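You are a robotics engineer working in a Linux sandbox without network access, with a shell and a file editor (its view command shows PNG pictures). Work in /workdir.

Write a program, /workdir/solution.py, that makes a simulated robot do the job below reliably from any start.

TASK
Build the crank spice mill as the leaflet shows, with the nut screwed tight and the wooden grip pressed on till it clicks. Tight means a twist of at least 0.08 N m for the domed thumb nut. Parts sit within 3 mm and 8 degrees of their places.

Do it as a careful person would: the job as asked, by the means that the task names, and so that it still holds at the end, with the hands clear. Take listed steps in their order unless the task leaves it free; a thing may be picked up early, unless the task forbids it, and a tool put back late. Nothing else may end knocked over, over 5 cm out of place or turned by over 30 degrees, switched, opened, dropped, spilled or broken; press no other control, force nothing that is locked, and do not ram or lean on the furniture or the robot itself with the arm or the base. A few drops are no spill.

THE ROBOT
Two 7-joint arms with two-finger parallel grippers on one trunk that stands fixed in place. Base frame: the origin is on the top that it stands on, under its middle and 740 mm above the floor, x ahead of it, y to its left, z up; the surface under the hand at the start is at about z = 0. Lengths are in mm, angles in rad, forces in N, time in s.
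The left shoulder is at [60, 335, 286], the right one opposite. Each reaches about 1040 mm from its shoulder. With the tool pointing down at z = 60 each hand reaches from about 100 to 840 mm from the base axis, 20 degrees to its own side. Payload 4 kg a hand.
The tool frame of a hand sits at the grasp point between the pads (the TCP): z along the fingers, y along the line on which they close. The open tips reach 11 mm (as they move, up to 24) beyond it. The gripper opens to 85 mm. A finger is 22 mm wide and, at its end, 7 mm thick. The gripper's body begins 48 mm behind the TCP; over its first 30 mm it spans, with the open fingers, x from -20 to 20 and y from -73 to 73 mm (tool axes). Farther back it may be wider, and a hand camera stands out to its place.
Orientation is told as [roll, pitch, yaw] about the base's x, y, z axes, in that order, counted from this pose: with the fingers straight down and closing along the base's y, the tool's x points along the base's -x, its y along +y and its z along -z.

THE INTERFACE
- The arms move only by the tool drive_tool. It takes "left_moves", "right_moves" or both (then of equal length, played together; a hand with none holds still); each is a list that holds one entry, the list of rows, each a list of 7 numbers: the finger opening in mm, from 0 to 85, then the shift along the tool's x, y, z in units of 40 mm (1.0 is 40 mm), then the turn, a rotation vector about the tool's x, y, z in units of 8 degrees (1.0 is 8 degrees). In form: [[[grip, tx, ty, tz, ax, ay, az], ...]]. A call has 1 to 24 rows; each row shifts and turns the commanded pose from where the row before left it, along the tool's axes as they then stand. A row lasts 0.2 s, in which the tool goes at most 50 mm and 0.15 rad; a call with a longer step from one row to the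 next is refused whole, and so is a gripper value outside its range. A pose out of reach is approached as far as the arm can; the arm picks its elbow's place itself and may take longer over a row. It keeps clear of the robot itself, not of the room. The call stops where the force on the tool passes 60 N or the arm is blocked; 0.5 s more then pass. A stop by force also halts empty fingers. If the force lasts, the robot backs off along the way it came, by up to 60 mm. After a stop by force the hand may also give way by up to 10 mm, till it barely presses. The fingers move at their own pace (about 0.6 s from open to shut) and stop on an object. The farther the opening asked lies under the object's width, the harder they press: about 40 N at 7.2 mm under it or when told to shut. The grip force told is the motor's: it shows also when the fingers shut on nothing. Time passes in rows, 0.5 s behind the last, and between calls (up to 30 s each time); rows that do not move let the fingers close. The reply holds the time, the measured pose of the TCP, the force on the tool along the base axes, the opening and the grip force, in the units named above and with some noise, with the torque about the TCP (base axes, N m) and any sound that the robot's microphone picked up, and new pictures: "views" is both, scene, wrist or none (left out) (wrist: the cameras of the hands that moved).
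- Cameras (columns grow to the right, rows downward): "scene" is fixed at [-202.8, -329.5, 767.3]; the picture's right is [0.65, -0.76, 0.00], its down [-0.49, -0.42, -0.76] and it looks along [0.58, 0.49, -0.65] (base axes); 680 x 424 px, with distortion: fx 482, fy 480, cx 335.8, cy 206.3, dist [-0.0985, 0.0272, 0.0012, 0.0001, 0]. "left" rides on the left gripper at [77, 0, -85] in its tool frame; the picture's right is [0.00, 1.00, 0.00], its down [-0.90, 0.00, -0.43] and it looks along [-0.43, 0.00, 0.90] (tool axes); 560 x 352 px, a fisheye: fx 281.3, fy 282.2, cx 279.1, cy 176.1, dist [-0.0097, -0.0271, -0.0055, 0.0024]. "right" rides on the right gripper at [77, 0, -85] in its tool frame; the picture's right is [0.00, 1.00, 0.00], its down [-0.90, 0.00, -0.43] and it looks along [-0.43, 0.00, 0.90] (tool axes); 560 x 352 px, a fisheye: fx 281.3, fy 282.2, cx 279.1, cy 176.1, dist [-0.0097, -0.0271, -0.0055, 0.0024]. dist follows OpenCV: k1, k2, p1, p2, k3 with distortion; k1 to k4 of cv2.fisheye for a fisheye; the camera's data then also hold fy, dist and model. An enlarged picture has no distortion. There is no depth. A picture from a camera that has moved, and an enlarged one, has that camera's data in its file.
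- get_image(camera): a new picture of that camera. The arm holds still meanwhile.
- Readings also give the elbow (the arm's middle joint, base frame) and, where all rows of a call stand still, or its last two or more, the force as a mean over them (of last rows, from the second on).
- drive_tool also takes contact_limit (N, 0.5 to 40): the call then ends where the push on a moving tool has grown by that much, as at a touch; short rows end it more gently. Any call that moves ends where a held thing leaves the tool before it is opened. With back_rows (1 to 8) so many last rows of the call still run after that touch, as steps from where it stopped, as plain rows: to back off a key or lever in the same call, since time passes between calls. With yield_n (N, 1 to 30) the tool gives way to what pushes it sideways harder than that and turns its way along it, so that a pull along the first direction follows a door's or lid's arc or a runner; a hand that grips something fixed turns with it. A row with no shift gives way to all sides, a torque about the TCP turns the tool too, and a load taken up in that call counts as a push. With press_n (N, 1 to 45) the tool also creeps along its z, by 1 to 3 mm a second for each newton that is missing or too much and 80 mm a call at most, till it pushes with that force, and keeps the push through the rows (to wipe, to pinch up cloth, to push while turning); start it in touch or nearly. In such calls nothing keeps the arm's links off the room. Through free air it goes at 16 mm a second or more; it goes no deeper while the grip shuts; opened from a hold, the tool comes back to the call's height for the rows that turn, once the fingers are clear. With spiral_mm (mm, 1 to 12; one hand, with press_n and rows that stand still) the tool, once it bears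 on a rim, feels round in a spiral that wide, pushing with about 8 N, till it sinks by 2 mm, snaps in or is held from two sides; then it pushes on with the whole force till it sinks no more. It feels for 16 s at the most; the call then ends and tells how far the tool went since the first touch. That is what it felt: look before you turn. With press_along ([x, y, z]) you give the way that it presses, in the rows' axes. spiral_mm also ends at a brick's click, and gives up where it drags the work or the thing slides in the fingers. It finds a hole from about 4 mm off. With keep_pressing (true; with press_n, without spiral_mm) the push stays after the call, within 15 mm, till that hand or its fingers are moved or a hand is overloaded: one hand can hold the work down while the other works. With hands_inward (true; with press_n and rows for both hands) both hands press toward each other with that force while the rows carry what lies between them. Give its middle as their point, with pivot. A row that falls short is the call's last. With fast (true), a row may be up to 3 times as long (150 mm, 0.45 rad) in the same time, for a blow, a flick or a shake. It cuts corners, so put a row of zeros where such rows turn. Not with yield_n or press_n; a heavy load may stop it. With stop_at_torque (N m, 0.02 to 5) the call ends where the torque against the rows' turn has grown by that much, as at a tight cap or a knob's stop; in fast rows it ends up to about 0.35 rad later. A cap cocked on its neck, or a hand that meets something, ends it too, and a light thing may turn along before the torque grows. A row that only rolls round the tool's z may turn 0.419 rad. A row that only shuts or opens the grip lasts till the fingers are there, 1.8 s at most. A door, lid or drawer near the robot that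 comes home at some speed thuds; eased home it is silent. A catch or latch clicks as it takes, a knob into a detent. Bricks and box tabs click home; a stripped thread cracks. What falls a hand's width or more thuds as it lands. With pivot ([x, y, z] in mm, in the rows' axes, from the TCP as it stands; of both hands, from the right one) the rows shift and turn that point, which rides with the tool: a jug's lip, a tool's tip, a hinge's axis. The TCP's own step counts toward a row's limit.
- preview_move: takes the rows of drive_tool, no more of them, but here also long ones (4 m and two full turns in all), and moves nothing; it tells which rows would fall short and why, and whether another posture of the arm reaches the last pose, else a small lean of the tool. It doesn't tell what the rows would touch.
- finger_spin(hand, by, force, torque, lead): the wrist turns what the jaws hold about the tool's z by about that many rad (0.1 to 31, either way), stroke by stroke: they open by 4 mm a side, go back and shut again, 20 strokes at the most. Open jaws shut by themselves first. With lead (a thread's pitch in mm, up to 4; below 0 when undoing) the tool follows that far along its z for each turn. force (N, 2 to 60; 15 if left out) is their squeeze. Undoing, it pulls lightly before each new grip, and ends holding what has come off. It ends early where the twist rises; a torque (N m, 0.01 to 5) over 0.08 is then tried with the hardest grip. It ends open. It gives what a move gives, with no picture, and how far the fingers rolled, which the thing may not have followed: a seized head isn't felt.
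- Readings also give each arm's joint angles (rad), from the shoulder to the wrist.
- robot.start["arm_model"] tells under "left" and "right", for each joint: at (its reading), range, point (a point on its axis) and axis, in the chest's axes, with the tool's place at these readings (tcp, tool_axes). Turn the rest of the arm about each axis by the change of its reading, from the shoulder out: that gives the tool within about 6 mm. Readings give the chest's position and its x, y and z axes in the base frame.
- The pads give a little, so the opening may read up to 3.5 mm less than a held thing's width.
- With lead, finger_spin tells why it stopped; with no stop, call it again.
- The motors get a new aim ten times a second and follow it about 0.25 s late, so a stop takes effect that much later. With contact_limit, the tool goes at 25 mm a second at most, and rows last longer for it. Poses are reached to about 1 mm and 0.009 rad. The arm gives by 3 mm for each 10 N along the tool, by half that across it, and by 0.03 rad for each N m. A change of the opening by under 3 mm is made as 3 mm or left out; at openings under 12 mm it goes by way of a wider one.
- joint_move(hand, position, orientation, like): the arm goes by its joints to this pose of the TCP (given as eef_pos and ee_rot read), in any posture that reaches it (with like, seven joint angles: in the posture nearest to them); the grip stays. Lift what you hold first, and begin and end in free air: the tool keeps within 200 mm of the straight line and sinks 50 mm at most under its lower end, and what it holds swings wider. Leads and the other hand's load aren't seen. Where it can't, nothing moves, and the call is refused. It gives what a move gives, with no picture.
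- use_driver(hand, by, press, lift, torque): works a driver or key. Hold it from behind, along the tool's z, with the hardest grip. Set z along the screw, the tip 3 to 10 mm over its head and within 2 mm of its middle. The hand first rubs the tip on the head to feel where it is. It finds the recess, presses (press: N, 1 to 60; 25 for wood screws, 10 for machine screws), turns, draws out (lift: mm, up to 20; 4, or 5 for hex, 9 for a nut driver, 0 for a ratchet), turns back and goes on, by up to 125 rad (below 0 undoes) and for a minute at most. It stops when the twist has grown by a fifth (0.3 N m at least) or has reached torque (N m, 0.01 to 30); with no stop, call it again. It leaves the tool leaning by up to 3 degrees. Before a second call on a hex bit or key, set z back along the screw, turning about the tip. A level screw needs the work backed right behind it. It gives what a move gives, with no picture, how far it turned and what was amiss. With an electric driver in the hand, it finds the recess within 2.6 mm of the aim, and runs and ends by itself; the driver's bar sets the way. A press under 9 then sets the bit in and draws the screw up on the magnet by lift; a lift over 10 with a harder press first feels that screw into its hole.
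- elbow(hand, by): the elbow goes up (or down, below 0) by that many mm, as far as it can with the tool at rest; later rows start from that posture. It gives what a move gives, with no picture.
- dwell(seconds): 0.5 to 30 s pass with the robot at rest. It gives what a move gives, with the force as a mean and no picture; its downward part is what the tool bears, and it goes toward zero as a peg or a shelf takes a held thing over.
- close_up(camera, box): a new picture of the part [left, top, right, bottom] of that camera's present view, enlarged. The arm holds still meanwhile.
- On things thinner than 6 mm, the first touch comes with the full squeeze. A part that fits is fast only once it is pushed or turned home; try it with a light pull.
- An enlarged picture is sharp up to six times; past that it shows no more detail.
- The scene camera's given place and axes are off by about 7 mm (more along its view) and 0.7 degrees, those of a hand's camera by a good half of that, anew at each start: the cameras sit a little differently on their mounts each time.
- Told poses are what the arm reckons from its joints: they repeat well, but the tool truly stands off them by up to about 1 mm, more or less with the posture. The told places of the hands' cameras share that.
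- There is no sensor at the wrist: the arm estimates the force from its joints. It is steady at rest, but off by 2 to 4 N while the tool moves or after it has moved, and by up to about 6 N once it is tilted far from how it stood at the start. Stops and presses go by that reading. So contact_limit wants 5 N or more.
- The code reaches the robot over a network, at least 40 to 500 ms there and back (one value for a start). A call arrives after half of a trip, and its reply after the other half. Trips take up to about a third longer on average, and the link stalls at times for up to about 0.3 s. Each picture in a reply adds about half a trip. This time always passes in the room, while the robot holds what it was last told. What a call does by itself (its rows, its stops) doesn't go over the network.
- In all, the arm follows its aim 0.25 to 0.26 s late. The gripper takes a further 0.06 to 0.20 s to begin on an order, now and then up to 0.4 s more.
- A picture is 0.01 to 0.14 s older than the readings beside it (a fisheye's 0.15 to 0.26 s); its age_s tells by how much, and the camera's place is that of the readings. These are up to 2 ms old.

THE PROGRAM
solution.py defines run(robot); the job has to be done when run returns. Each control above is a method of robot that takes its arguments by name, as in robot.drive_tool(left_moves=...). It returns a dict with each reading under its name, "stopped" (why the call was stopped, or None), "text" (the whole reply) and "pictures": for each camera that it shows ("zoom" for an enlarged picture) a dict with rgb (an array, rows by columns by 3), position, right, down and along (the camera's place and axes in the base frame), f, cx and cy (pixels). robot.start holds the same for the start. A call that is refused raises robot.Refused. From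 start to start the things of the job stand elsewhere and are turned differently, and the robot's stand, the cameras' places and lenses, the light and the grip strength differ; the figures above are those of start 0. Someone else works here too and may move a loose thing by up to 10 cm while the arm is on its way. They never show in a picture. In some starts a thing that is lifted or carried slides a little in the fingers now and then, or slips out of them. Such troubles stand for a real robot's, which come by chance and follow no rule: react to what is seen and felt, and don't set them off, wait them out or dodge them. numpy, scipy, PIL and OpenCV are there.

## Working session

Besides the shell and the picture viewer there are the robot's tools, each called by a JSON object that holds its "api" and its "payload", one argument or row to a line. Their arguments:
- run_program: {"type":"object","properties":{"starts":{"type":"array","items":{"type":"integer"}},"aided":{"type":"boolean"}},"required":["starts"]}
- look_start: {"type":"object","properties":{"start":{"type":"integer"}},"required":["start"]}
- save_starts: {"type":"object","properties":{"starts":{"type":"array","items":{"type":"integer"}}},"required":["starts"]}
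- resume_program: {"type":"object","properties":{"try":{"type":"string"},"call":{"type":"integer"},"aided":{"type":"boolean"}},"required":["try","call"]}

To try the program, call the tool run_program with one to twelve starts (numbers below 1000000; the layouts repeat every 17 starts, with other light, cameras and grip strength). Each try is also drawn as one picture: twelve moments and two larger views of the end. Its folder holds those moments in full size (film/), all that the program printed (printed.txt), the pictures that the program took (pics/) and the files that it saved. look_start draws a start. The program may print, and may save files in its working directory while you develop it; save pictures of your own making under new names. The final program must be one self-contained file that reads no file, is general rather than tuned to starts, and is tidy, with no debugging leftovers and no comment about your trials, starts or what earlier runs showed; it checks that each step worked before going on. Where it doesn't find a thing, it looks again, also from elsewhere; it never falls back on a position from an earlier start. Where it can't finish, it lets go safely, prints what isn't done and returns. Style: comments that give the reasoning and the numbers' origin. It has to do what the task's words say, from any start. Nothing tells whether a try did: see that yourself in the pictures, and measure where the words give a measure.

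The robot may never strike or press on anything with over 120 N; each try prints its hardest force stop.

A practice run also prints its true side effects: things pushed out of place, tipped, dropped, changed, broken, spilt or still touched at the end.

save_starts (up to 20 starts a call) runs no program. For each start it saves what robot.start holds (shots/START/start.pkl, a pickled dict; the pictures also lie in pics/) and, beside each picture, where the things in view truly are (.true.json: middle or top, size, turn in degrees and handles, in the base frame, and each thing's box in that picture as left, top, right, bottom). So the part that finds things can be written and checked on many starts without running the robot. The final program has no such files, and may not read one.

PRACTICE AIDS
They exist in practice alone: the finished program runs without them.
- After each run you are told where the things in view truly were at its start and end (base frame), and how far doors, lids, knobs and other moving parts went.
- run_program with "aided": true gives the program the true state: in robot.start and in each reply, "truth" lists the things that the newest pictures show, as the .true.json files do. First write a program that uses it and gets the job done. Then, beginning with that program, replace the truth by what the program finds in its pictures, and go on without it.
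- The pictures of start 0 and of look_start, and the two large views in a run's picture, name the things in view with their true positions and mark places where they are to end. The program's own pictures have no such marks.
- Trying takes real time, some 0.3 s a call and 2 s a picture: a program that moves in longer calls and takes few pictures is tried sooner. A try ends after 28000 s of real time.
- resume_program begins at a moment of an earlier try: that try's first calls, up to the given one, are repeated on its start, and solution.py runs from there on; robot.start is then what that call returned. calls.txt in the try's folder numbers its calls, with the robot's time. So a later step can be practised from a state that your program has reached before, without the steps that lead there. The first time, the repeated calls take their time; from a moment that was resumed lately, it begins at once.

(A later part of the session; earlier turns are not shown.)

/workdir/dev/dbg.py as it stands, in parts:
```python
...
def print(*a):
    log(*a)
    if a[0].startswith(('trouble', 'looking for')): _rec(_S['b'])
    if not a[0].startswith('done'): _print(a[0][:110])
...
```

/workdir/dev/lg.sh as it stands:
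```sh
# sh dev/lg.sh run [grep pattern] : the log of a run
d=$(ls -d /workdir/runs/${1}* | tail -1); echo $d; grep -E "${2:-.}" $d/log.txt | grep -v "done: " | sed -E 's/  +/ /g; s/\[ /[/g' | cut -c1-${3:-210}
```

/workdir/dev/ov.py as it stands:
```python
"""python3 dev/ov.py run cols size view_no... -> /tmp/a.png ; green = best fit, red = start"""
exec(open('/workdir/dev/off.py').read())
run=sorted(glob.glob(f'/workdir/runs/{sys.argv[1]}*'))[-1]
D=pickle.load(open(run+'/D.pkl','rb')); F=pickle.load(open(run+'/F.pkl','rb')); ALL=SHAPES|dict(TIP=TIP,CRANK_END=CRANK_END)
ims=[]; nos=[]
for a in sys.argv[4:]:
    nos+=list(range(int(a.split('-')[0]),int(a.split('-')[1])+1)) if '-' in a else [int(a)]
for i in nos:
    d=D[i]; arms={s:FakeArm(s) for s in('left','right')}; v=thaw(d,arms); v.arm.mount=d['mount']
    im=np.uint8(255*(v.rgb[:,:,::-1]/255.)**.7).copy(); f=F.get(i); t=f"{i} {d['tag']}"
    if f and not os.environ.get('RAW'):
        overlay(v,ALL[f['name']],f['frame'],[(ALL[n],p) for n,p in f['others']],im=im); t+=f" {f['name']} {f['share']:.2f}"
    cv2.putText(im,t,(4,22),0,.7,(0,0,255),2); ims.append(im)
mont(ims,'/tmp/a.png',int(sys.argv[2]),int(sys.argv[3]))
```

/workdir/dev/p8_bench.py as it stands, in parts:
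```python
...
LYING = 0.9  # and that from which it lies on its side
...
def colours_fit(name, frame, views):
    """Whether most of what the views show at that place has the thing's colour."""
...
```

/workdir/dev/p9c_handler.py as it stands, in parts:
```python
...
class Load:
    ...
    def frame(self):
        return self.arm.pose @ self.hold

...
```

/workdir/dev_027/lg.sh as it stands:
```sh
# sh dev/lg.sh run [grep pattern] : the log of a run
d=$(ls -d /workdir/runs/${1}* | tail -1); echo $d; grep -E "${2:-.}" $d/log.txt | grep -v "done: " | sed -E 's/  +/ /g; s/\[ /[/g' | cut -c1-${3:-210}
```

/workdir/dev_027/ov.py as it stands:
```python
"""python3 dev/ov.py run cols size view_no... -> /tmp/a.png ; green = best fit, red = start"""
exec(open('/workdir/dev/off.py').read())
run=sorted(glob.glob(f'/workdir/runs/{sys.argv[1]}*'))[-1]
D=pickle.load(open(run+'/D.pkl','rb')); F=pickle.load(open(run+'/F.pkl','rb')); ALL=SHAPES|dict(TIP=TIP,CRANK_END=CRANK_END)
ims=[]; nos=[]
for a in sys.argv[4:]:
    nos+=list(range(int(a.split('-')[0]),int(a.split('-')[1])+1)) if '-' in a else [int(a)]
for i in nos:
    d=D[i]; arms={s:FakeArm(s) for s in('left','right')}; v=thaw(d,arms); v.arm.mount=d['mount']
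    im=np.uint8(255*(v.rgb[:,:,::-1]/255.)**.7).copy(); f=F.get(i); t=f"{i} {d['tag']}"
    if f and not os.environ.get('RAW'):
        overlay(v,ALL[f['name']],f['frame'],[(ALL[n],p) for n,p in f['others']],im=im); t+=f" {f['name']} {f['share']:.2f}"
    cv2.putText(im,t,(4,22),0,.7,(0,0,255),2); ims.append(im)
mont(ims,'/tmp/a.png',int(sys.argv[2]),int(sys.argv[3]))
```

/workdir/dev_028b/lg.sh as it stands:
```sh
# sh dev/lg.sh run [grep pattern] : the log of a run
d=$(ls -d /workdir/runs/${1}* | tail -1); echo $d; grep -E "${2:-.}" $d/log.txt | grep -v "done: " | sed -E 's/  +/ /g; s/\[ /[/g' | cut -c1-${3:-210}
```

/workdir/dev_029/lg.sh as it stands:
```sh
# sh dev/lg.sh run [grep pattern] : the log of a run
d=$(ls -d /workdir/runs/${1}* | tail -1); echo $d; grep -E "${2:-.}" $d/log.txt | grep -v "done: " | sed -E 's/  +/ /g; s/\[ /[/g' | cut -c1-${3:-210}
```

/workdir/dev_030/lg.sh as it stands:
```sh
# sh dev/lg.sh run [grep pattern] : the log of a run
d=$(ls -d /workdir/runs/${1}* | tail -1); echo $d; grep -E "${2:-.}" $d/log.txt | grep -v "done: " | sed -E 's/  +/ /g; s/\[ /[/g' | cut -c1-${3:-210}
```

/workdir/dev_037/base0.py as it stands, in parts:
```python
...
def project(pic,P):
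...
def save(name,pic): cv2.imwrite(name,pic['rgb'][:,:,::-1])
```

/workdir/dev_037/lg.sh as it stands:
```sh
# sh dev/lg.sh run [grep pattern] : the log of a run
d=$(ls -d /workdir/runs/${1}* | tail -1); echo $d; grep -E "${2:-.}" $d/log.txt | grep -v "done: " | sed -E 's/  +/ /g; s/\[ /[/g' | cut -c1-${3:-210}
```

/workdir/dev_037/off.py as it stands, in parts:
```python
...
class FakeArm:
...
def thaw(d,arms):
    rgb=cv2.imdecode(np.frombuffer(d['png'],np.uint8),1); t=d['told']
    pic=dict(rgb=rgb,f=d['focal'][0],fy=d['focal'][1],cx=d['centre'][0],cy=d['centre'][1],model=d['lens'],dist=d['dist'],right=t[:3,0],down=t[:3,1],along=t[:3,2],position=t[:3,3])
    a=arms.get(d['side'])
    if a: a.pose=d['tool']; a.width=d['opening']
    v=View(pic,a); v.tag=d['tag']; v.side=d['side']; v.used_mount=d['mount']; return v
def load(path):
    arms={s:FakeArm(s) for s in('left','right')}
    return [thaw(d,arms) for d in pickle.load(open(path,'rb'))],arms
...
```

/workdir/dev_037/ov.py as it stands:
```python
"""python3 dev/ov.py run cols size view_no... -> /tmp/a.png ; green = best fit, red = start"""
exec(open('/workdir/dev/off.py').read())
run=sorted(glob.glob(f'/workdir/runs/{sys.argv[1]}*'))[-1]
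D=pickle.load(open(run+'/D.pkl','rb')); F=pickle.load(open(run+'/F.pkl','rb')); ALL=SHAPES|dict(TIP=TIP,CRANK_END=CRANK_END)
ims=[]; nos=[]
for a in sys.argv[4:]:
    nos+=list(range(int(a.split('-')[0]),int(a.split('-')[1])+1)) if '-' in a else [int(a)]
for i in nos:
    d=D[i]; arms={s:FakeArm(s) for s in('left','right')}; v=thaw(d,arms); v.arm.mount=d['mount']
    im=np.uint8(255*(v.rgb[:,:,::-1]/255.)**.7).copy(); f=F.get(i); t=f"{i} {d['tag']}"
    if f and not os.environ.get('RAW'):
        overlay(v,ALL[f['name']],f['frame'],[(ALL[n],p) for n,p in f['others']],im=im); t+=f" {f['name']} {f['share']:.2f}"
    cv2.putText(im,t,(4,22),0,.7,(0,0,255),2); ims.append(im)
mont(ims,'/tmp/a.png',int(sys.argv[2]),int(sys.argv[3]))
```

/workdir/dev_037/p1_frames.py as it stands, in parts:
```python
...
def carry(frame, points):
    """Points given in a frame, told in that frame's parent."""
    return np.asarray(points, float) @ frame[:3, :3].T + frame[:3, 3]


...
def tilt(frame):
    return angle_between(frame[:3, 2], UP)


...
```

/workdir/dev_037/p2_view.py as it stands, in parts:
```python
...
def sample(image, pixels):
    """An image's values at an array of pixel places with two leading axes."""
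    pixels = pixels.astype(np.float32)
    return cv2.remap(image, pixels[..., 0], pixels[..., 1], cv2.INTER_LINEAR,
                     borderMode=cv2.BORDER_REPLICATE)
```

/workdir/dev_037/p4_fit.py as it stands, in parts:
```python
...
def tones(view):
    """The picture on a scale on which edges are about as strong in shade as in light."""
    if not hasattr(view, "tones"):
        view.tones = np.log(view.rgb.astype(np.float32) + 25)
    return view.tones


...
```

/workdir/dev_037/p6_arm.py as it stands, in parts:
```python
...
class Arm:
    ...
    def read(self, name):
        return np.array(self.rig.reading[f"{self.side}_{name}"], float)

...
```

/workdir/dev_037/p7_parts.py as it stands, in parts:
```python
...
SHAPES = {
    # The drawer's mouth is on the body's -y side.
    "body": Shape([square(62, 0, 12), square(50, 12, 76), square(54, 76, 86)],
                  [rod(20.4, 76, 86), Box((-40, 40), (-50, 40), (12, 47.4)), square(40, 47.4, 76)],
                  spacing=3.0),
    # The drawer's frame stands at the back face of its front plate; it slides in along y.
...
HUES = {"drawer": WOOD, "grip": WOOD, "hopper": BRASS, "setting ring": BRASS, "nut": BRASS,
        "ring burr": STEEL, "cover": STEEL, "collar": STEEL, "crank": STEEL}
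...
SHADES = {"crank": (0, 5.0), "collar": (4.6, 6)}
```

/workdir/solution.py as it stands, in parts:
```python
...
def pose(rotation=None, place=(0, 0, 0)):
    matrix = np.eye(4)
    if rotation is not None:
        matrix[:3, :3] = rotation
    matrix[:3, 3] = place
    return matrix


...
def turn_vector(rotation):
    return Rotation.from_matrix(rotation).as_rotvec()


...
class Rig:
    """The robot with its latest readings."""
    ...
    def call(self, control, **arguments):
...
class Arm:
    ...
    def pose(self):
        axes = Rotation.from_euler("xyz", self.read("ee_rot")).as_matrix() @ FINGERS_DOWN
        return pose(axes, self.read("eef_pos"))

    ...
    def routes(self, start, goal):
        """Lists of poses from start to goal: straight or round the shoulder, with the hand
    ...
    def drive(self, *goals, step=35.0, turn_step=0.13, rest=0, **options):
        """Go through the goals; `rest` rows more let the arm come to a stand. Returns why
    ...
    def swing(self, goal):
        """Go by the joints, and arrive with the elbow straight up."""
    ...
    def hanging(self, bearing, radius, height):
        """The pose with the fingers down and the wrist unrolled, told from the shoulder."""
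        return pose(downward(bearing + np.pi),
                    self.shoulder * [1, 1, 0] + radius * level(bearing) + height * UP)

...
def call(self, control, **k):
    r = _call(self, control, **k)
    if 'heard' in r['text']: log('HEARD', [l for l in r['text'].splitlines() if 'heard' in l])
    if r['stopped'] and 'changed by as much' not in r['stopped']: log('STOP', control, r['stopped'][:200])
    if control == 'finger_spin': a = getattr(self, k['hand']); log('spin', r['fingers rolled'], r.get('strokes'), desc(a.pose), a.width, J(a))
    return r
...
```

```bash
cd /workdir; cat dev/kin.py; sed -n 1,30p dev/layouts.py | cut -c1-200; grep -n "def gripper" -A32 dev/p*.py | cut -d- -f3- | cut -c1-120
```

```text
"""kinematic dry run: python3 dev/kin.py layout... ; vision is replaced by the truth"""
exec(open('/workdir/dev/off.py').read())
from layouts import truths
import re, traceback, warnings; warnings.simplefilter("ignore")
W={}
class Refused(Exception): pass
class Fake:
    Refused=Refused
    def __init__(s,st):
        s.start=st; s.r={k:v for k,v in st.items() if k!='pictures'}; s.r['text']=''; s.t=0; s.n=0; s.worst=(0,''); s.stop={'left':0,'right':0}; s.notes=[]
    def put(s,side,F,first=False):
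        a=getattr(s.b.rig,side); q,stretch=a.posture(F)
        old=np.array(s.r[side+'_joint angles'])*a.mirror
        if not first: q[6]=old[6]+wrap(q[6]-old[6])
        s.r[side+'_eef_pos']=F[:3,3].tolist(); s.r[side+'_ee_rot']=Rotation.from_matrix(F[:3,:3]@FINGERS_DOWN).as_euler('xyz').tolist(); s.r[side+'_joint angles']=(q*a.mirror).tolist()
        if s.swung>=2:
            st=max(a.strain(F),(abs(q[6])-2.1)/.7)
            if st>s.worst[0]: s.worst=(round(float(st),2),side,W.get('step'),F[:3,3].round().tolist(),q.round(1).tolist(),round(stretch))
    swung=0
    def reply(s,**k): s.n+=1; return dict(s.r,stopped=None,time=s.t,pictures={})|k
    def drive_tool(s,**k):
        for side in('left','right'):
            if side+'_moves' in k:
                F=pose(Rotation.from_euler('xyz',s.r[side+'_ee_rot']).as_matrix()@FINGERS_DOWN,s.r[side+'_eef_pos'])
                for row in k[side+'_moves'][0]:
                    F=F@pose(turn(np.array(row[4:])*ROW_RAD),np.array(row[1:4])*ROW_MM); s.put(side,F); s.t+=.2
                    s.r[side+'_grip_width']=max(row[0],s.stop[side]) if row[0]<s.r[side+'_grip_width']+.01 else row[0]
                    if row[0]>s.stop[side]+3: pass
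        s.t+=.9
        return s.reply(text='heard: snap')
    def joint_move(s,hand,position,orientation,like):
        s.put(hand,pose(Rotation.from_euler('xyz',orientation).as_matrix()@FINGERS_DOWN,position),True); s.swung+=1; return s.reply()
    def elbow(s,**k): return s.reply()
    def finger_spin(s,hand,**k): s.r[hand+'_grip_width']=31; return s.reply(stopped='torque',**{'fingers rolled':3})
class V:
    def __init__(s,arm): s.arm=arm; s.tool=arm.pose; s.camera=arm.pose@arm.mount
Arm.snap=lambda s:V(s); Arm.zoom=lambda s,p:V(s)
def fit(shape,frame,views,*a,**k): return Fit(frame,[.7]*max(3,len(views)),[100]*max(3,len(views)))
colours_fit=lambda *a:True
class Chart:
    def __init__(s,*a): pass
Bench.sightings=lambda s,n,c:[Fit(W['T'][n],[.7],[1])]
Finder.first_sight=lambda s:W['T']['body']
_sm=Finder.shows_mouth
def shows_mouth(s,frame):
    middle=carry(frame,[0,-50,30]); s.look(None,middle,60,190,heading(frame[:3,1]),0.7)
    return abs(wrap(heading(frame[:3,0])-heading((s.body if s.site is not None else W['T']['body'])[:3,0])))<.5
Finder.shows_mouth=shows_mouth
_g=Handler.grasp
def grasp(s,name,arm,g,o):
    s.rig.robot.stop[arm.side]=g.width; _g(s,name,arm,g,o); s.rig.robot.stop[arm.side]=g.width
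    tool=arm.pose; W['picks'].append(f"{name[:4]}:{arm.side[0]}"+(f"{np.arccos(-tool[2,2].clip(-1,1)):.1f}" if tool[2,2]>-.94 else ''))
Handler.grasp=grasp
_r=Handler.release
def release(s,arm): s.rig.robot.stop[arm.side]=0; _r(s,arm)
Handler.release=release
def lower(s,arm,by,step=2.5):
    z=arm.load.frame[2,3]; n=arm.load.name; near=np.hypot(*(arm.load.frame-s.body)[:2,3])<(90 if n=='grip' else 10)
    floor=SEATS[n] if n in SEATS and near else 12 if n=='drawer' and by<2 else s.bench.floor(arm.load.frame[:3,3])
    arm.drive(shifted(arm.aim,-min(by,z-floor)*UP)); return True
Handler.lower=lower
_sd=Builder.sight_drawer
def sight_drawer(s):
    F=s.places['drawer']; _sd(s); s.places['drawer']=s.body@DRAWER_HOME if W.get('pushed') else F
    return 0 if W.get('pushed') else 43
Builder.sight_drawer=sight_drawer
_pd=Builder.push_drawer; _ld=Builder.level_drawer
def level_drawer(s,*a):
    s.rig.robot.stop={'left':KNOB_WIDTH,'right':KNOB_WIDTH}; _ld(s,*a); s.rig.robot.stop={'left':0,'right':0}
def push_drawer(s,out): _pd(s,out); W['pushed']=1
Builder.push_drawer=push_drawer; Builder.level_drawer=level_drawer
_j=Arm.jaws
def jaws(s,o):
    pl=o==0 and sys._getframe(1).f_code.co_name=='press_grip_on'
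    if pl: s.rig.robot.stop[s.side]=39
    elif o==66: s.rig.robot.stop[s.side]=0
    _j(s,o)
Arm.jaws=jaws
_at=Builder.attempt
def attempt(s,step): W['step']=getattr(step,'__name__',None) or str(step.args[0])[:12]; return _at(s,step)
Builder.attempt=attempt
_print=print
def print(*a):
    if not a[0].startswith('done'): W['msg'].append(f"{W['step']}: {a[0][:70]} @"+'<'.join(f.name for f in traceback.extract_tb(sys.exc_info()[2])[::-1][:4]))
def world(s):
    T=truths(s); P={}
    for n,k in NAMES.items():
        if k not in T: continue
        t=T[k]; F=true_frame(n,t)
        if n=='leaflet': F=pose(about_z(-np.pi/2),[t['centre'][0]-68,t['centre'][1],0])
        elif n in TRAYS or n=='body': F[2,3]=0
        elif n!='crank': F[2,3]=max(0,F[2,3])
        P[n]=F
    for d in sorted(glob.glob('/workdir/runs/02[7-9]_start*')):
        if int(d.split('start')[-1])%17==s:
            for l in open(d+'/log.txt'):
                if re.search(r'\]    crank \[',l):
                    br=re.findall(r'\[([^\]]*)\]',l); nums=lambda s: np.array([float(x) for x in re.findall(r'-?\d+\.?\d*', s)])
                    F=pose(Rotation.from_euler('xyz',np.radians(nums(br[2]))).as_matrix(), nums(br[1]))
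                    if 'crank' not in P or np.linalg.norm(carry(F,SHAPES['crank'].middle)-T['crank arm']['centre'])<8: P['crank']=F
    return P
def dry(s,change=None):
    W.clear(); W.update(T=world(s),msg=[],picks=[]); r=Fake(pickle.load(open(f'/workdir/shots/{s}/start.pkl','rb'))); b=r.b=Builder(r); t0=time.time()
    if change: change(W['T'],b)
    undone=b.build(); b.finish(not undone)
    _print(s,'OK' if not undone else 'UNDONE '+undone[0],f'{time.time()-t0:.0f}s calls {r.n} t {r.t:.0f}','worst',r.worst,'\n    ',' '.join(W['picks']),*['\n     ! '+m for m in dict.fromkeys(W['msg'])],flush=True)
if __name__=='__main__':
    for s in sys.argv[1:]: dry(int(s))
import json,glob,numpy as np,cv2,pickle
def truths(s):
    T={}
    for f in glob.glob(f'/workdir/shots/{s}/pics/*.true.json'):
        for t in json.load(open(f))['things']: T[t['name']]=t
    return T
if __name__=='__main__':
    ims=[]
    for s in range(17):
        T=truths(s); k=.3; im=np.full((230,400,3),255,np.uint8)
        P=lambda x,y:(int(210-y*k),int(215-x*k))
        for y in(335,-335): cv2.circle(im,P(60,y),int(250*k),(200,200,255),1); cv2.circle(im,P(60,y),4,(0,0,255),-1)
        cv2.circle(im,P(0,0),5,(0,0,0),-1)
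        for n,t in T.items():
            c=t['centre']; a=np.radians(t['yaw']); R=np.array([[np.cos(a),-np.sin(a)],[np.sin(a),np.cos(a)]])
            q=np.array([[1,1],[1,-1],[-1,-1],[-1,1]])*np.array(t['size'][:2])/2@R.T+c[:2]
            col={'crank arm':(0,0,255),'crank grip':(0,140,255),'ring burr':(255,0,0),'mill body':(0,60,120)}.get(n,(90,90,90))
            cv2.polylines(im,[np.array([P(*p) for p in q])],True,col,1)
            if n in('mill body','grounds drawer'): cv2.line(im,P(*c[:2]),P(*(c[:2]+R@[0,-80])),(0,160,0),1)
            if n=='crank arm': cv2.circle(im,P(*(c[:2]+R@[39,0])),2,col,-1)
        cv2.putText(im,str(s),(4,16),0,.6,(0,0,0),1); cv2.rectangle(im,(0,0),(399,229),(0,0,0),1); ims.append(im)
        print(s,len(T),'leaflet',T['leaflet']['centre'],T['leaflet']['yaw'],'body',T['mill body']['centre'][:2],T['mill body']['yaw'],'tilts',{n:t['tilt'] for n,t in T.items() if t['tilt']>2 and n!='l
    ims+=[np.full_like(ims[0],255)]*3
    cv2.imwrite('/tmp/a.png',np.vstack([np.hstack(ims[i:i+4]) for i in range(0,20,4)]))
dev/p3_shape.py:196:def gripper(opening):
    """The gripper as blocks in the tool's frame, measured in pictures from the other hand.
    First come the wrist, the block behind it and the camera, which its own camera can't see."""
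    tip, half = tip_reach(opening), opening / 2
    blocks = [Box((-44, 44), (-44, 44), (-340, -98)), Box((-70, -35), (-19, 19), (-130, -83)),
              Box((35, 98), (-22, 22), (-130, -82)), Box((-20, 20), (-43, 43), (-100, -48))]
    # The links, as (inner y, outer y, z) from the finger back to the palm.
    links = np.linspace((half, half + 32, tip - 42),
                        (0, 63 + 0.1 * opening, -70 - 0.3 * opening), 5)
    for side in (-1, 1):
        blocks += [Box((-11, 11), (side * half, side * (half + 7)), (tip - 38, tip)),
                   Box((-8, 8), (side * half, side * (half + 14)), (tip - 45, tip - 6))]
        for lower, upper in zip(links, links[1:]):
            blocks.append(Box((-16, 16), (side * upper[0], side * max(lower[1], upper[1])),
                              (lower[2], upper[2])))
    return blocks
```

```bash
cd /workdir; cat > /tmp/col.py <<'EOF'
exec(open('/workdir/dev/off.py').read())
import collections
out=[]
for run in sorted(glob.glob('/workdir/runs/0[234]*_start*')):
    if not os.path.exists(run+'/D.pkl') or not os.path.exists(run+'/F.pkl'): continue
    try: D=pickle.load(open(run+'/D.pkl','rb')); F=pickle.load(open(run+'/F.pkl','rb'))
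    except Exception as e: continue
    arms={s:FakeArm(s) for s in('left','right')}
    for i,f in F.items():
        d=D[i]
        if d['tag']!='inspect' or f['name'] not in HUES or f['share']<0.3: continue
        v=thaw(d,arms); v.arm.mount=d['mount']; name=f['name']; frame=f['frame']
        if tilt(frame)>LYING: continue
        p=carry(frame,SHAPES[name].top); _,g,b=sample(tones(v),v.project(p)[None])[0].T
        bg=np.median(tones(v)[::4,::4,1])
        out.append((run.split('/')[-1],i,name,f['share'],np.median(g-b),np.median(g),bg,bool(colours_fit(name,frame,[v])),frame[:3,3]))
pickle.dump(out,open('/tmp/col.pkl','wb'))
for n in HUES:
    o=[x for x in out if x[2]==n and x[3]>=0.45]
    h=np.array([x[4] for x in o]); g=np.array([x[5] for x in o]); r=np.array([x[5]-x[6] for x in o])
    print(n,len(o),HUES[n],SHADES.get(n),'hue',np.percentile(h,[0,2,50,98,100]),'green',np.percentile(g,[0,2,50,98,100]),'rel',np.percentile(r,[0,2,50,98,100]),'rejected',sum(not x[7] for x in o))
print([ (x[0],x[1],x[2],round(x[3],2),round(float(x[4]),2),round(float(x[5]),2)) for x in out if not x[7] and x[3]>=.37 and '125' not in x[0]])
print([ (x[1],round(x[3],2),round(float(x[4]),2),round(float(x[5]),2)) for x in out if x[2]=='collar' and '125' in x[0]][:8])
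EOF
OMP_NUM_THREADS=1 python3 /tmp/col.py; OMP_NUM_THREADS=1 python3 dev/ov.py 040_start125 4 380 79-80 77 78 2>&1 | tail -2
```

```text
drawer 143 (0.22, 0.56) None hue [0.29 0.31 0.39 0.45 0.45] green [4.54 4.6  4.93 5.15 5.18] rel [-0.24 -0.24 -0.1   0.14  0.16] rejected 0
grip 38 (0.22, 0.56) None hue [0.35 0.35 0.41 0.47 0.48] green [4.72 4.74 5.11 5.36 5.43] rel [-0.25 -0.23  0.21  0.33  0.34] rejected 0
hopper 61 (0.33, 1.2) None hue [0.81 0.83 0.92 0.97 0.99] green [4.25 4.27 4.46 4.65 4.7 ] rel [-0.76 -0.64 -0.44 -0.13 -0.11] rejected 0
setting ring 42 (0.33, 1.2) None hue [0.39 0.44 0.86 0.95 0.96] green [4.31 4.32 4.98 5.63 5.63] rel [-0.86 -0.75 -0.24  0.24  0.28] rejected 0
nut 40 (0.33, 1.2) None hue [0.75 0.75 0.89 0.93 0.93] green [4.55 4.56 4.81 4.96 4.99] rel [-0.65 -0.6  -0.47 -0.32 -0.3 ] rejected 0
ring burr 60 (-0.15, 0.29) None hue [0.02 0.04 0.08 0.13 0.13] green [4.5  4.6  5.03 5.38 5.4 ] rel [-0.44 -0.25  0.05  0.41  0.47] rejected 0
cover 49 (-0.15, 0.29) None hue [0.   0.01 0.05 0.1  0.1 ] green [4.07 4.08 4.48 4.67 4.67] rel [-0.88 -0.83 -0.25 -0.05 -0.05] rejected 0
collar 94 (-0.15, 0.29) (4.6, 6) hue [-0.04 -0.02  0.09  0.14  0.15] green [4.39 4.41 4.69 5.55 5.63] rel [-0.7  -0.5  -0.32  0.19  0.37] rejected 38
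crank 102 (-0.15, 0.29) (0, 5.0) hue [-0.02 -0.02  0.07  0.11  0.12] green [3.96 4.04 4.4  4.7  4.76] rel [-1.12 -1.08 -0.52 -0.34 -0.22] rejected 0
[]
[(79, 0.75, 0.06, 4.68), (80, 0.75, 0.1, 4.53), (83, 0.74, 0.06, 4.7), (84, 0.74, 0.09, 4.44), (102, 0.75, 0.06, 4.69), (103, 0.75, 0.09, 4.47), (104, 0.75, 0.09, 4.52), (107, 0.75, 0.06, 4.67)]
```

View /tmp/a.png

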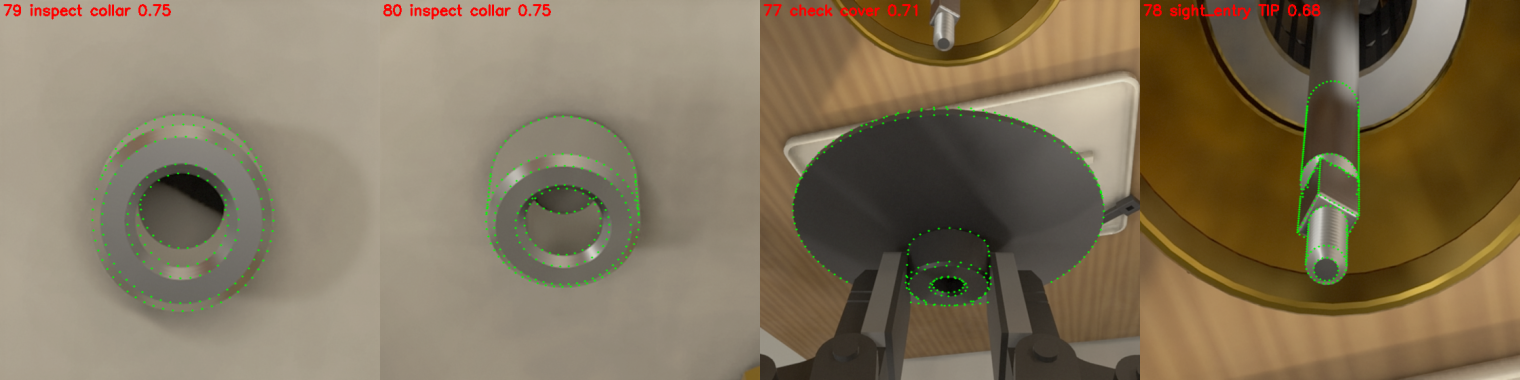

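```bash
cd /workdir; sh dev/lg.sh 040_start125 "no free way|SHORT| at |round |swung" 330 | grep -B1 -A1 -E "no free way|SHORT" | sed -E 's/< (seek_round|seek|locate|pick|fetch|put_on|stack|attempt)//g' | awk 'NR<14 || (NR>36 && NR<48)'; sh dev/lg.sh 040_start109 "trouble|HEARD|STOP|inspect.*spindle|held spindle|grasp spindle|check spindle" 200
```

```text
[557 v158 1482s] round collar [40. -556.02 0. ] 
[562 v159 1507s] looking for the collar: the right hand has no free way
[562 v159 1507s] at find_way < cross < travel < face < overlook    [('left', '[300.1 560.8 247.2][179.8 0.2 43.6]', 85.3), ('right', '[27.4 -552.7 160.1][179.7 -17. 173.7]', 85.3)]
--
[761 v225 2106s] round collar [200. -226.02 0. ] 
[772 v227 2151s] SHORT left [0.2 0.1 -0.7 1.9 0.1 1.1 -0.1] model [0.8 0.1 0. 1.9 0. 1.1 -0. ] goal [296.7 560.1 245. ][180. 0. 44.2] [0.8 0.1 0. 1.9 0. 1.1 -0. ] time: 2151.1 | left joints allow a turn about the tool's z of: [2.967, -4.363]
[774 v227 2155s] at arrived < go < go < cross < park < travel < face < look < inspect < <genexpr>    [('left', '[305.5 561.5 255.4][179.9 0.1 43.3]', 85.3), ('right', '[293.5 -559.9 243.2][-179.8 0.2 -44.6]', 85.3)]
--
[907 v280 2541s] round collar [40. -556.02 0. ] 
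[911 v281 2560s] looking for the collar: the right hand has no free way
[911 v281 2560s] at find_way < cross < travel < face < overlook    [('left', '[295.1 558.5 244.7][180. 0.4 44.2]', 85.3), ('right', '[26.6 -552.6 157.7][179.7 -17.1 173.5]', 85.3)]
--
[1114 v356 3193s] round collar [60. 73.98 0. ] 
[1755 v588 5148s] at find_way < cross < travel < face < overlook    [('left', '[-120.5 -81.1 234. ][179.6 0. -10.3]', 85.3), ('right', '[297.1 -560.4 236. ][-179.5 0. -44.5]', 85.3)]
[1756 v588 5158s] round collar [200. -106.02 0. ] 
[1756 v588 5158s] looking for the collar: the left hand has no free way
[1756 v588 5158s] at find_way < cross < travel < face < overlook    [('left', '[-119.9 -81.2 254.7][179.6 -0.1 -10.3]', 85.3), ('right', '[297.1 -560.4 236. ][-179.5 0. -44.5]', 85.3)]
[1756 v588 5158s] round collar [60. -286.02 0. ] 
[1756 v588 5158s] looking for the collar: the left hand has no free way
[1756 v588 5158s] at find_way < cross < park < travel < face < overlook    [('left', '[-119.9 -81.2 254.7][179.6 -0.1 -10.3]', 85.3), ('right', '[297.1 -560.4 236. ][-179.5 0. -44.5]', 85.3)]
[1756 v588 5158s] round collar [40. -556.02 0. ] 
[1756 v588 5158s] looking for the collar: the left hand has no free way
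[1756 v588 5158s] at find_way < cross < park < travel < face < overlook    [('left', '[-119.9 -81.2 254.7][179.6 -0.1 -10.3]', 85.3), ('right', '[297.1 -560.4 236. ][-179.5 0. -44.5]', 85.3)]
[1756 v588 5158s] round collar [520. -436.02 0. ] 
/workdir/runs/040_start109
[272 v72 535s] inspect left spindle True [0.64] [475.8 280.8 5. ][0. 0. -2.2] 
[272 v72 535s] grasp spindle left cost 0.0 [475.8 280.8 155.6][-180. 0. -92.2] open 20.9 strain 0.0
[288 v74 553s] held spindle w 5.9 [0.67] [475.6 281.4 4.8][0.2 -0.1 -2.3] J [-0. 0.4 0.1 1.8 -0.1 0.9 -1.4] 
[289 v74 555s] STOP drive_tool stopped in row 4 (left hand): the held thing left the tool; the commanded pose is now the measured one
[289 v74 555s] trouble: the left hand fell 1 mm and 0.00 rad short (stopped in row 4 (left hand): the held thing left the tool; the commanded pose is now the measured one)
[302 v80 582s] inspect left spindle True [0.63] [475.9 280.8 5. ][0. 0. 1.8] 
[302 v80 582s] grasp spindle left cost 0.0 [475.9 280.8 155.6][180. 0. 1.8] open 20.9 strain 0.0
[316 v82 598s] held spindle w 5.9 [0.68] [475.1 280.4 5.1][0. 0.4 1.7] J [-0.2 0.4 -0.1 1.8 0.1 0.9 0.1] 
[318 v82 601s] STOP drive_tool stopped in row 4 (left hand): the held thing left the tool; the commanded pose is now the measured one
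[318 v82 601s] trouble: the left hand fell 182 mm and 0.52 rad short (stopped in row 4 (left hand): the held thing left the tool; the commanded pose is now the measured one)
[330 v87 627s] inspect left spindle False [0.19 0.18 0.25] [457.9 265.2 5.7][-5.8 8.6 5.3] 
[342 v93 659s] inspect left spindle True [0.64] [476.4 281. 5. ][0. 0. 11.3] 
[342 v93 659s] grasp spindle left cost 0.0 [476.4 281. 155.6][180. 0. 101.3] open 20.9 strain 0.0
[353 v95 675s] held spindle w 5.9 [0.69] [476.6 280.7 5. ][-0.1 0.1 11.2] J [-0.4 0.5 -0.4 1.8 0.2 0.9 1.6] 
[357 v96 686s] check spindle 0.63 
[679 v136 1407s] STOP finger_spin the twist at the wrist rose to the torque asked for
[684 v136 1423s] STOP finger_spin the twist at the wrist rose to the torque asked for
[750 v146 1556s] HEARD ['heard: snap']
```

```bash
cd /workdir; sh dev/lg.sh 040_start125 . 260 | grep -E "^\[17(2|3|4|5[0-5])" | head -12; python3 - <<'EOF'
from PIL import Image
import glob
f=sorted(glob.glob('/workdir/runs/040_start125/film/*.png'))[-1]; print(f); Image.open(f).resize((960,600)).save('/tmp/b1.png')
EOF
```

```text
[1722 v578 5020s] inspect right collar False [0.1 0.08 0.1 ] [200.7 -390. 8.9][35.3 -70.9 -54.8] 
[1722 v578 5020s] round collar [380. -506.02 0. ] 
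[1733 v583 5052s] inspect right collar False [0.79 0.74 0.76] [374.5 -305.1 4.5][0. 0.1 36.5] 
[1733 v583 5052s] round collar [60. 73.98 0. ] 
[1753 v588 5120s] inspect left collar False [0.13 0.16 0.15] [-114.8 -85.5 10. ][89.9 44.7 36.3] 
[1753 v588 5120s] looking for the collar: the left hand has no free way
[1753 v588 5120s] at find_way < cross < travel < face < look < inspect < <genexpr> < seek_round < seek_round < seek [('left', '[-120.5 -81.6 74.6][179.7 -0.1 -10.4]', 85.3), ('right', '[297.1 -560.4 236. ][-179.5 0. -44.5]', 85.3)]
[1754 v588 5140s] round collar [40. 343.98 0. ] 
[1754 v588 5140s] looking for the collar: the left hand has no free way
[1754 v588 5140s] at find_way < cross < travel < face < overlook < seek_round < seek_round < seek [('left', '[-120.3 -81.6 154.8][179.6 -0.1 -10.4]', 85.3), ('right', '[297.1 -560.4 236. ][-179.5 0. -44.5]', 85.3)]
[1755 v588 5148s] round collar [520. 223.98 0. ] 
[1755 v588 5148s] looking for the collar: the left hand has no free way
/workdir/runs/040_start125/film/11_5159s.png
```

View /tmp/b1.png

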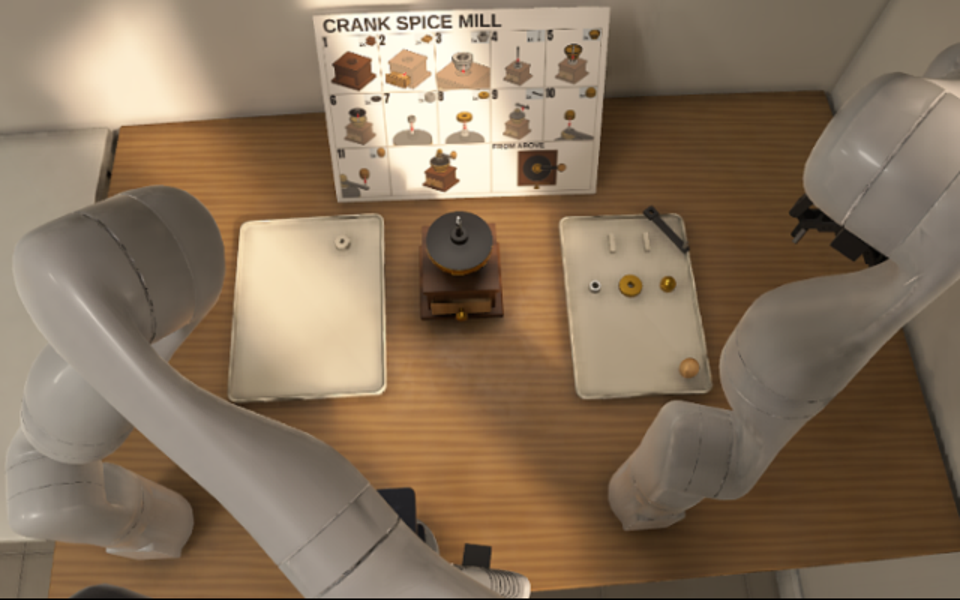

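```bash
cd /workdir; cat dev/p[0-9]*_*.py > solution.py; cat >> solution.py <<'EOF'

def run(robot):
    np.set_printoptions(suppress=True, precision=2)
    robot.start['arm_model'] = {s: dict(point=[[60, 335 * k, 0]], axis=[[0, 0, -k]]) for s, k in (('left', 1), ('right', -1))}
    rig = Rig(robot); a = rig.left
    A = a.hanging(0.75, 330, 245); B = a.hanging(-0.9, 520, 245)
    def rep(tag):
        print(tag, np.round((a.pose - a.aim)[:3, 3], 1), np.round(1000 * turn_vector(a.pose[:3, :3] @ a.aim[:3, :3].T)), end=' | ')
    def trip(goal):
        way = list(a.routes(a.aim, goal))[2]
        a.drive(*way, rest=1)
    a.swing(A); rep('swing'); a.drive(A, rest=2); rep('still'); print()
    for k in range(6):
        trip(B); rep('B')
        if k >= 2:
            r = rig.call('elbow', hand='left', by=300); rep('elbow')
            if k >= 4: a.aim = a.pose
        trip(A); rep('A'); print()
    print([l for l in r['text'].splitlines() if not l.startswith(('left_', 'right_', 'chest'))])
EOF
```

```text
(no output)
```

{"api": "resume_program", "payload": {
  "try": "040_start125",
  "call": 6
}}

```text
start 125: the program ran to its end; ended at 136 s after 30 calls; force stops 0; side effects: none; picture: runs/041_start125/film.png
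truly, at the start (base frame, mm): mill body middle [407.0, -102.0, 43.0], turned -171.0 degrees; grounds drawer middle [296.0, 80.0, 24.0], turned -90.0 degrees; ring burr middle [168.0, 134.0, 15.0], turned 50.0 degrees; burr spindle middle [476.0, 80.0, 78.0], turned -90.0 degrees; brass hopper middle [406.0, 180.0, 29.0], turned -90.0 degrees; hopper cover middle [254.0, -307.0, 17.0], turned -19.0 degrees; spacer collar middle [375.0, -305.0, 10.0], turned -91.0 degrees; setting ring middle [373.0, -360.0, 9.0], turned -91.0 degrees; crank arm middle [464.0, -432.0, 24.0], turned -147.0 degrees; domed thumb nut middle [372.0, -418.0, 14.0], turned -91.0 degrees; crank grip middle [232.0, -423.0, 21.0], turned 135.0 degrees; leaflet middle [646.0, -123.0, 133.0], turned -91.0 degrees; crank tray middle [348.0, -360.0, 7.0], turned -91.0 degrees; burr tray middle [376.0, 130.0, 8.0], turned -90.0 degrees
truly, at the end (base frame, mm): mill body middle [407.0, -102.0, 43.0], turned -171.0 degrees; grounds drawer middle [296.0, 80.0, 24.0], turned -90.0 degrees; ring burr middle [168.0, 134.0, 15.0], turned 50.0 degrees; burr spindle middle [476.0, 80.0, 78.0], turned -90.0 degrees; brass hopper middle [406.0, 180.0, 29.0], turned -90.0 degrees; hopper cover middle [254.0, -307.0, 17.0], turned -19.0 degrees; spacer collar middle [375.0, -305.0, 10.0], turned -91.0 degrees; setting ring middle [373.0, -360.0, 9.0], turned -91.0 degrees; crank arm middle [464.0, -432.0, 24.0], turned -147.0 degrees; domed thumb nut middle [372.0, -418.0, 14.0], turned -91.0 degrees; crank grip middle [232.0, -423.0, 21.0], turned 135.0 degrees; crank tray middle [348.0, -360.0, 7.0], turned -91.0 degrees
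swing [ 0.3 -0.2  0.4] [ 1.  1. -1.] | still [ 0.  -0.2  0.2] [1. 1. 1.] | 
B [-0.4 -0.6  0.3] [ 4.  3. -3.] | A [-0.2 -0.2 -0.2] [-3. -3. -1.] | 
B [-0.7 -0.3 -0.2] [4. 0. 1.] | A [-0.3 -0.  -0.1] [-4.  2.  1.] | 
B [-0.9 -0.1  0. ] [ 1. -2. -2.] | elbow [-0.7  0.2  0.2] [ 1. -2. -1.] | A [-0.3 -0.1  0.1] [0. 0. 6.] | 
B [-1.4 -0.5 -0.4] [2. 4. 2.] | elbow [-1.2 -0.2  0.4] [0. 3. 2.] | A [-0.2  0.3  0.5] [-1.  1. -1.] | 
B [-1.   0.1  0.3] [-4.  2. -1.] | elbow [-1.1  0.   0.4] [-4.  2. -1.] | A [-0.1 -0.   2.1] [ 3. -6. -3.] | 
B [-0.5  0.5 -0.1] [ 7. -1. -1.] | elbow [-0.3  0.8  0. ] [ 7. -1.  1.] | A [ 1.1 -0.3 -2.8] [-5. -5. -4.] | 
['time: 126.3', 'left hand out of reach, approached as far as the arm can: row 1']
```

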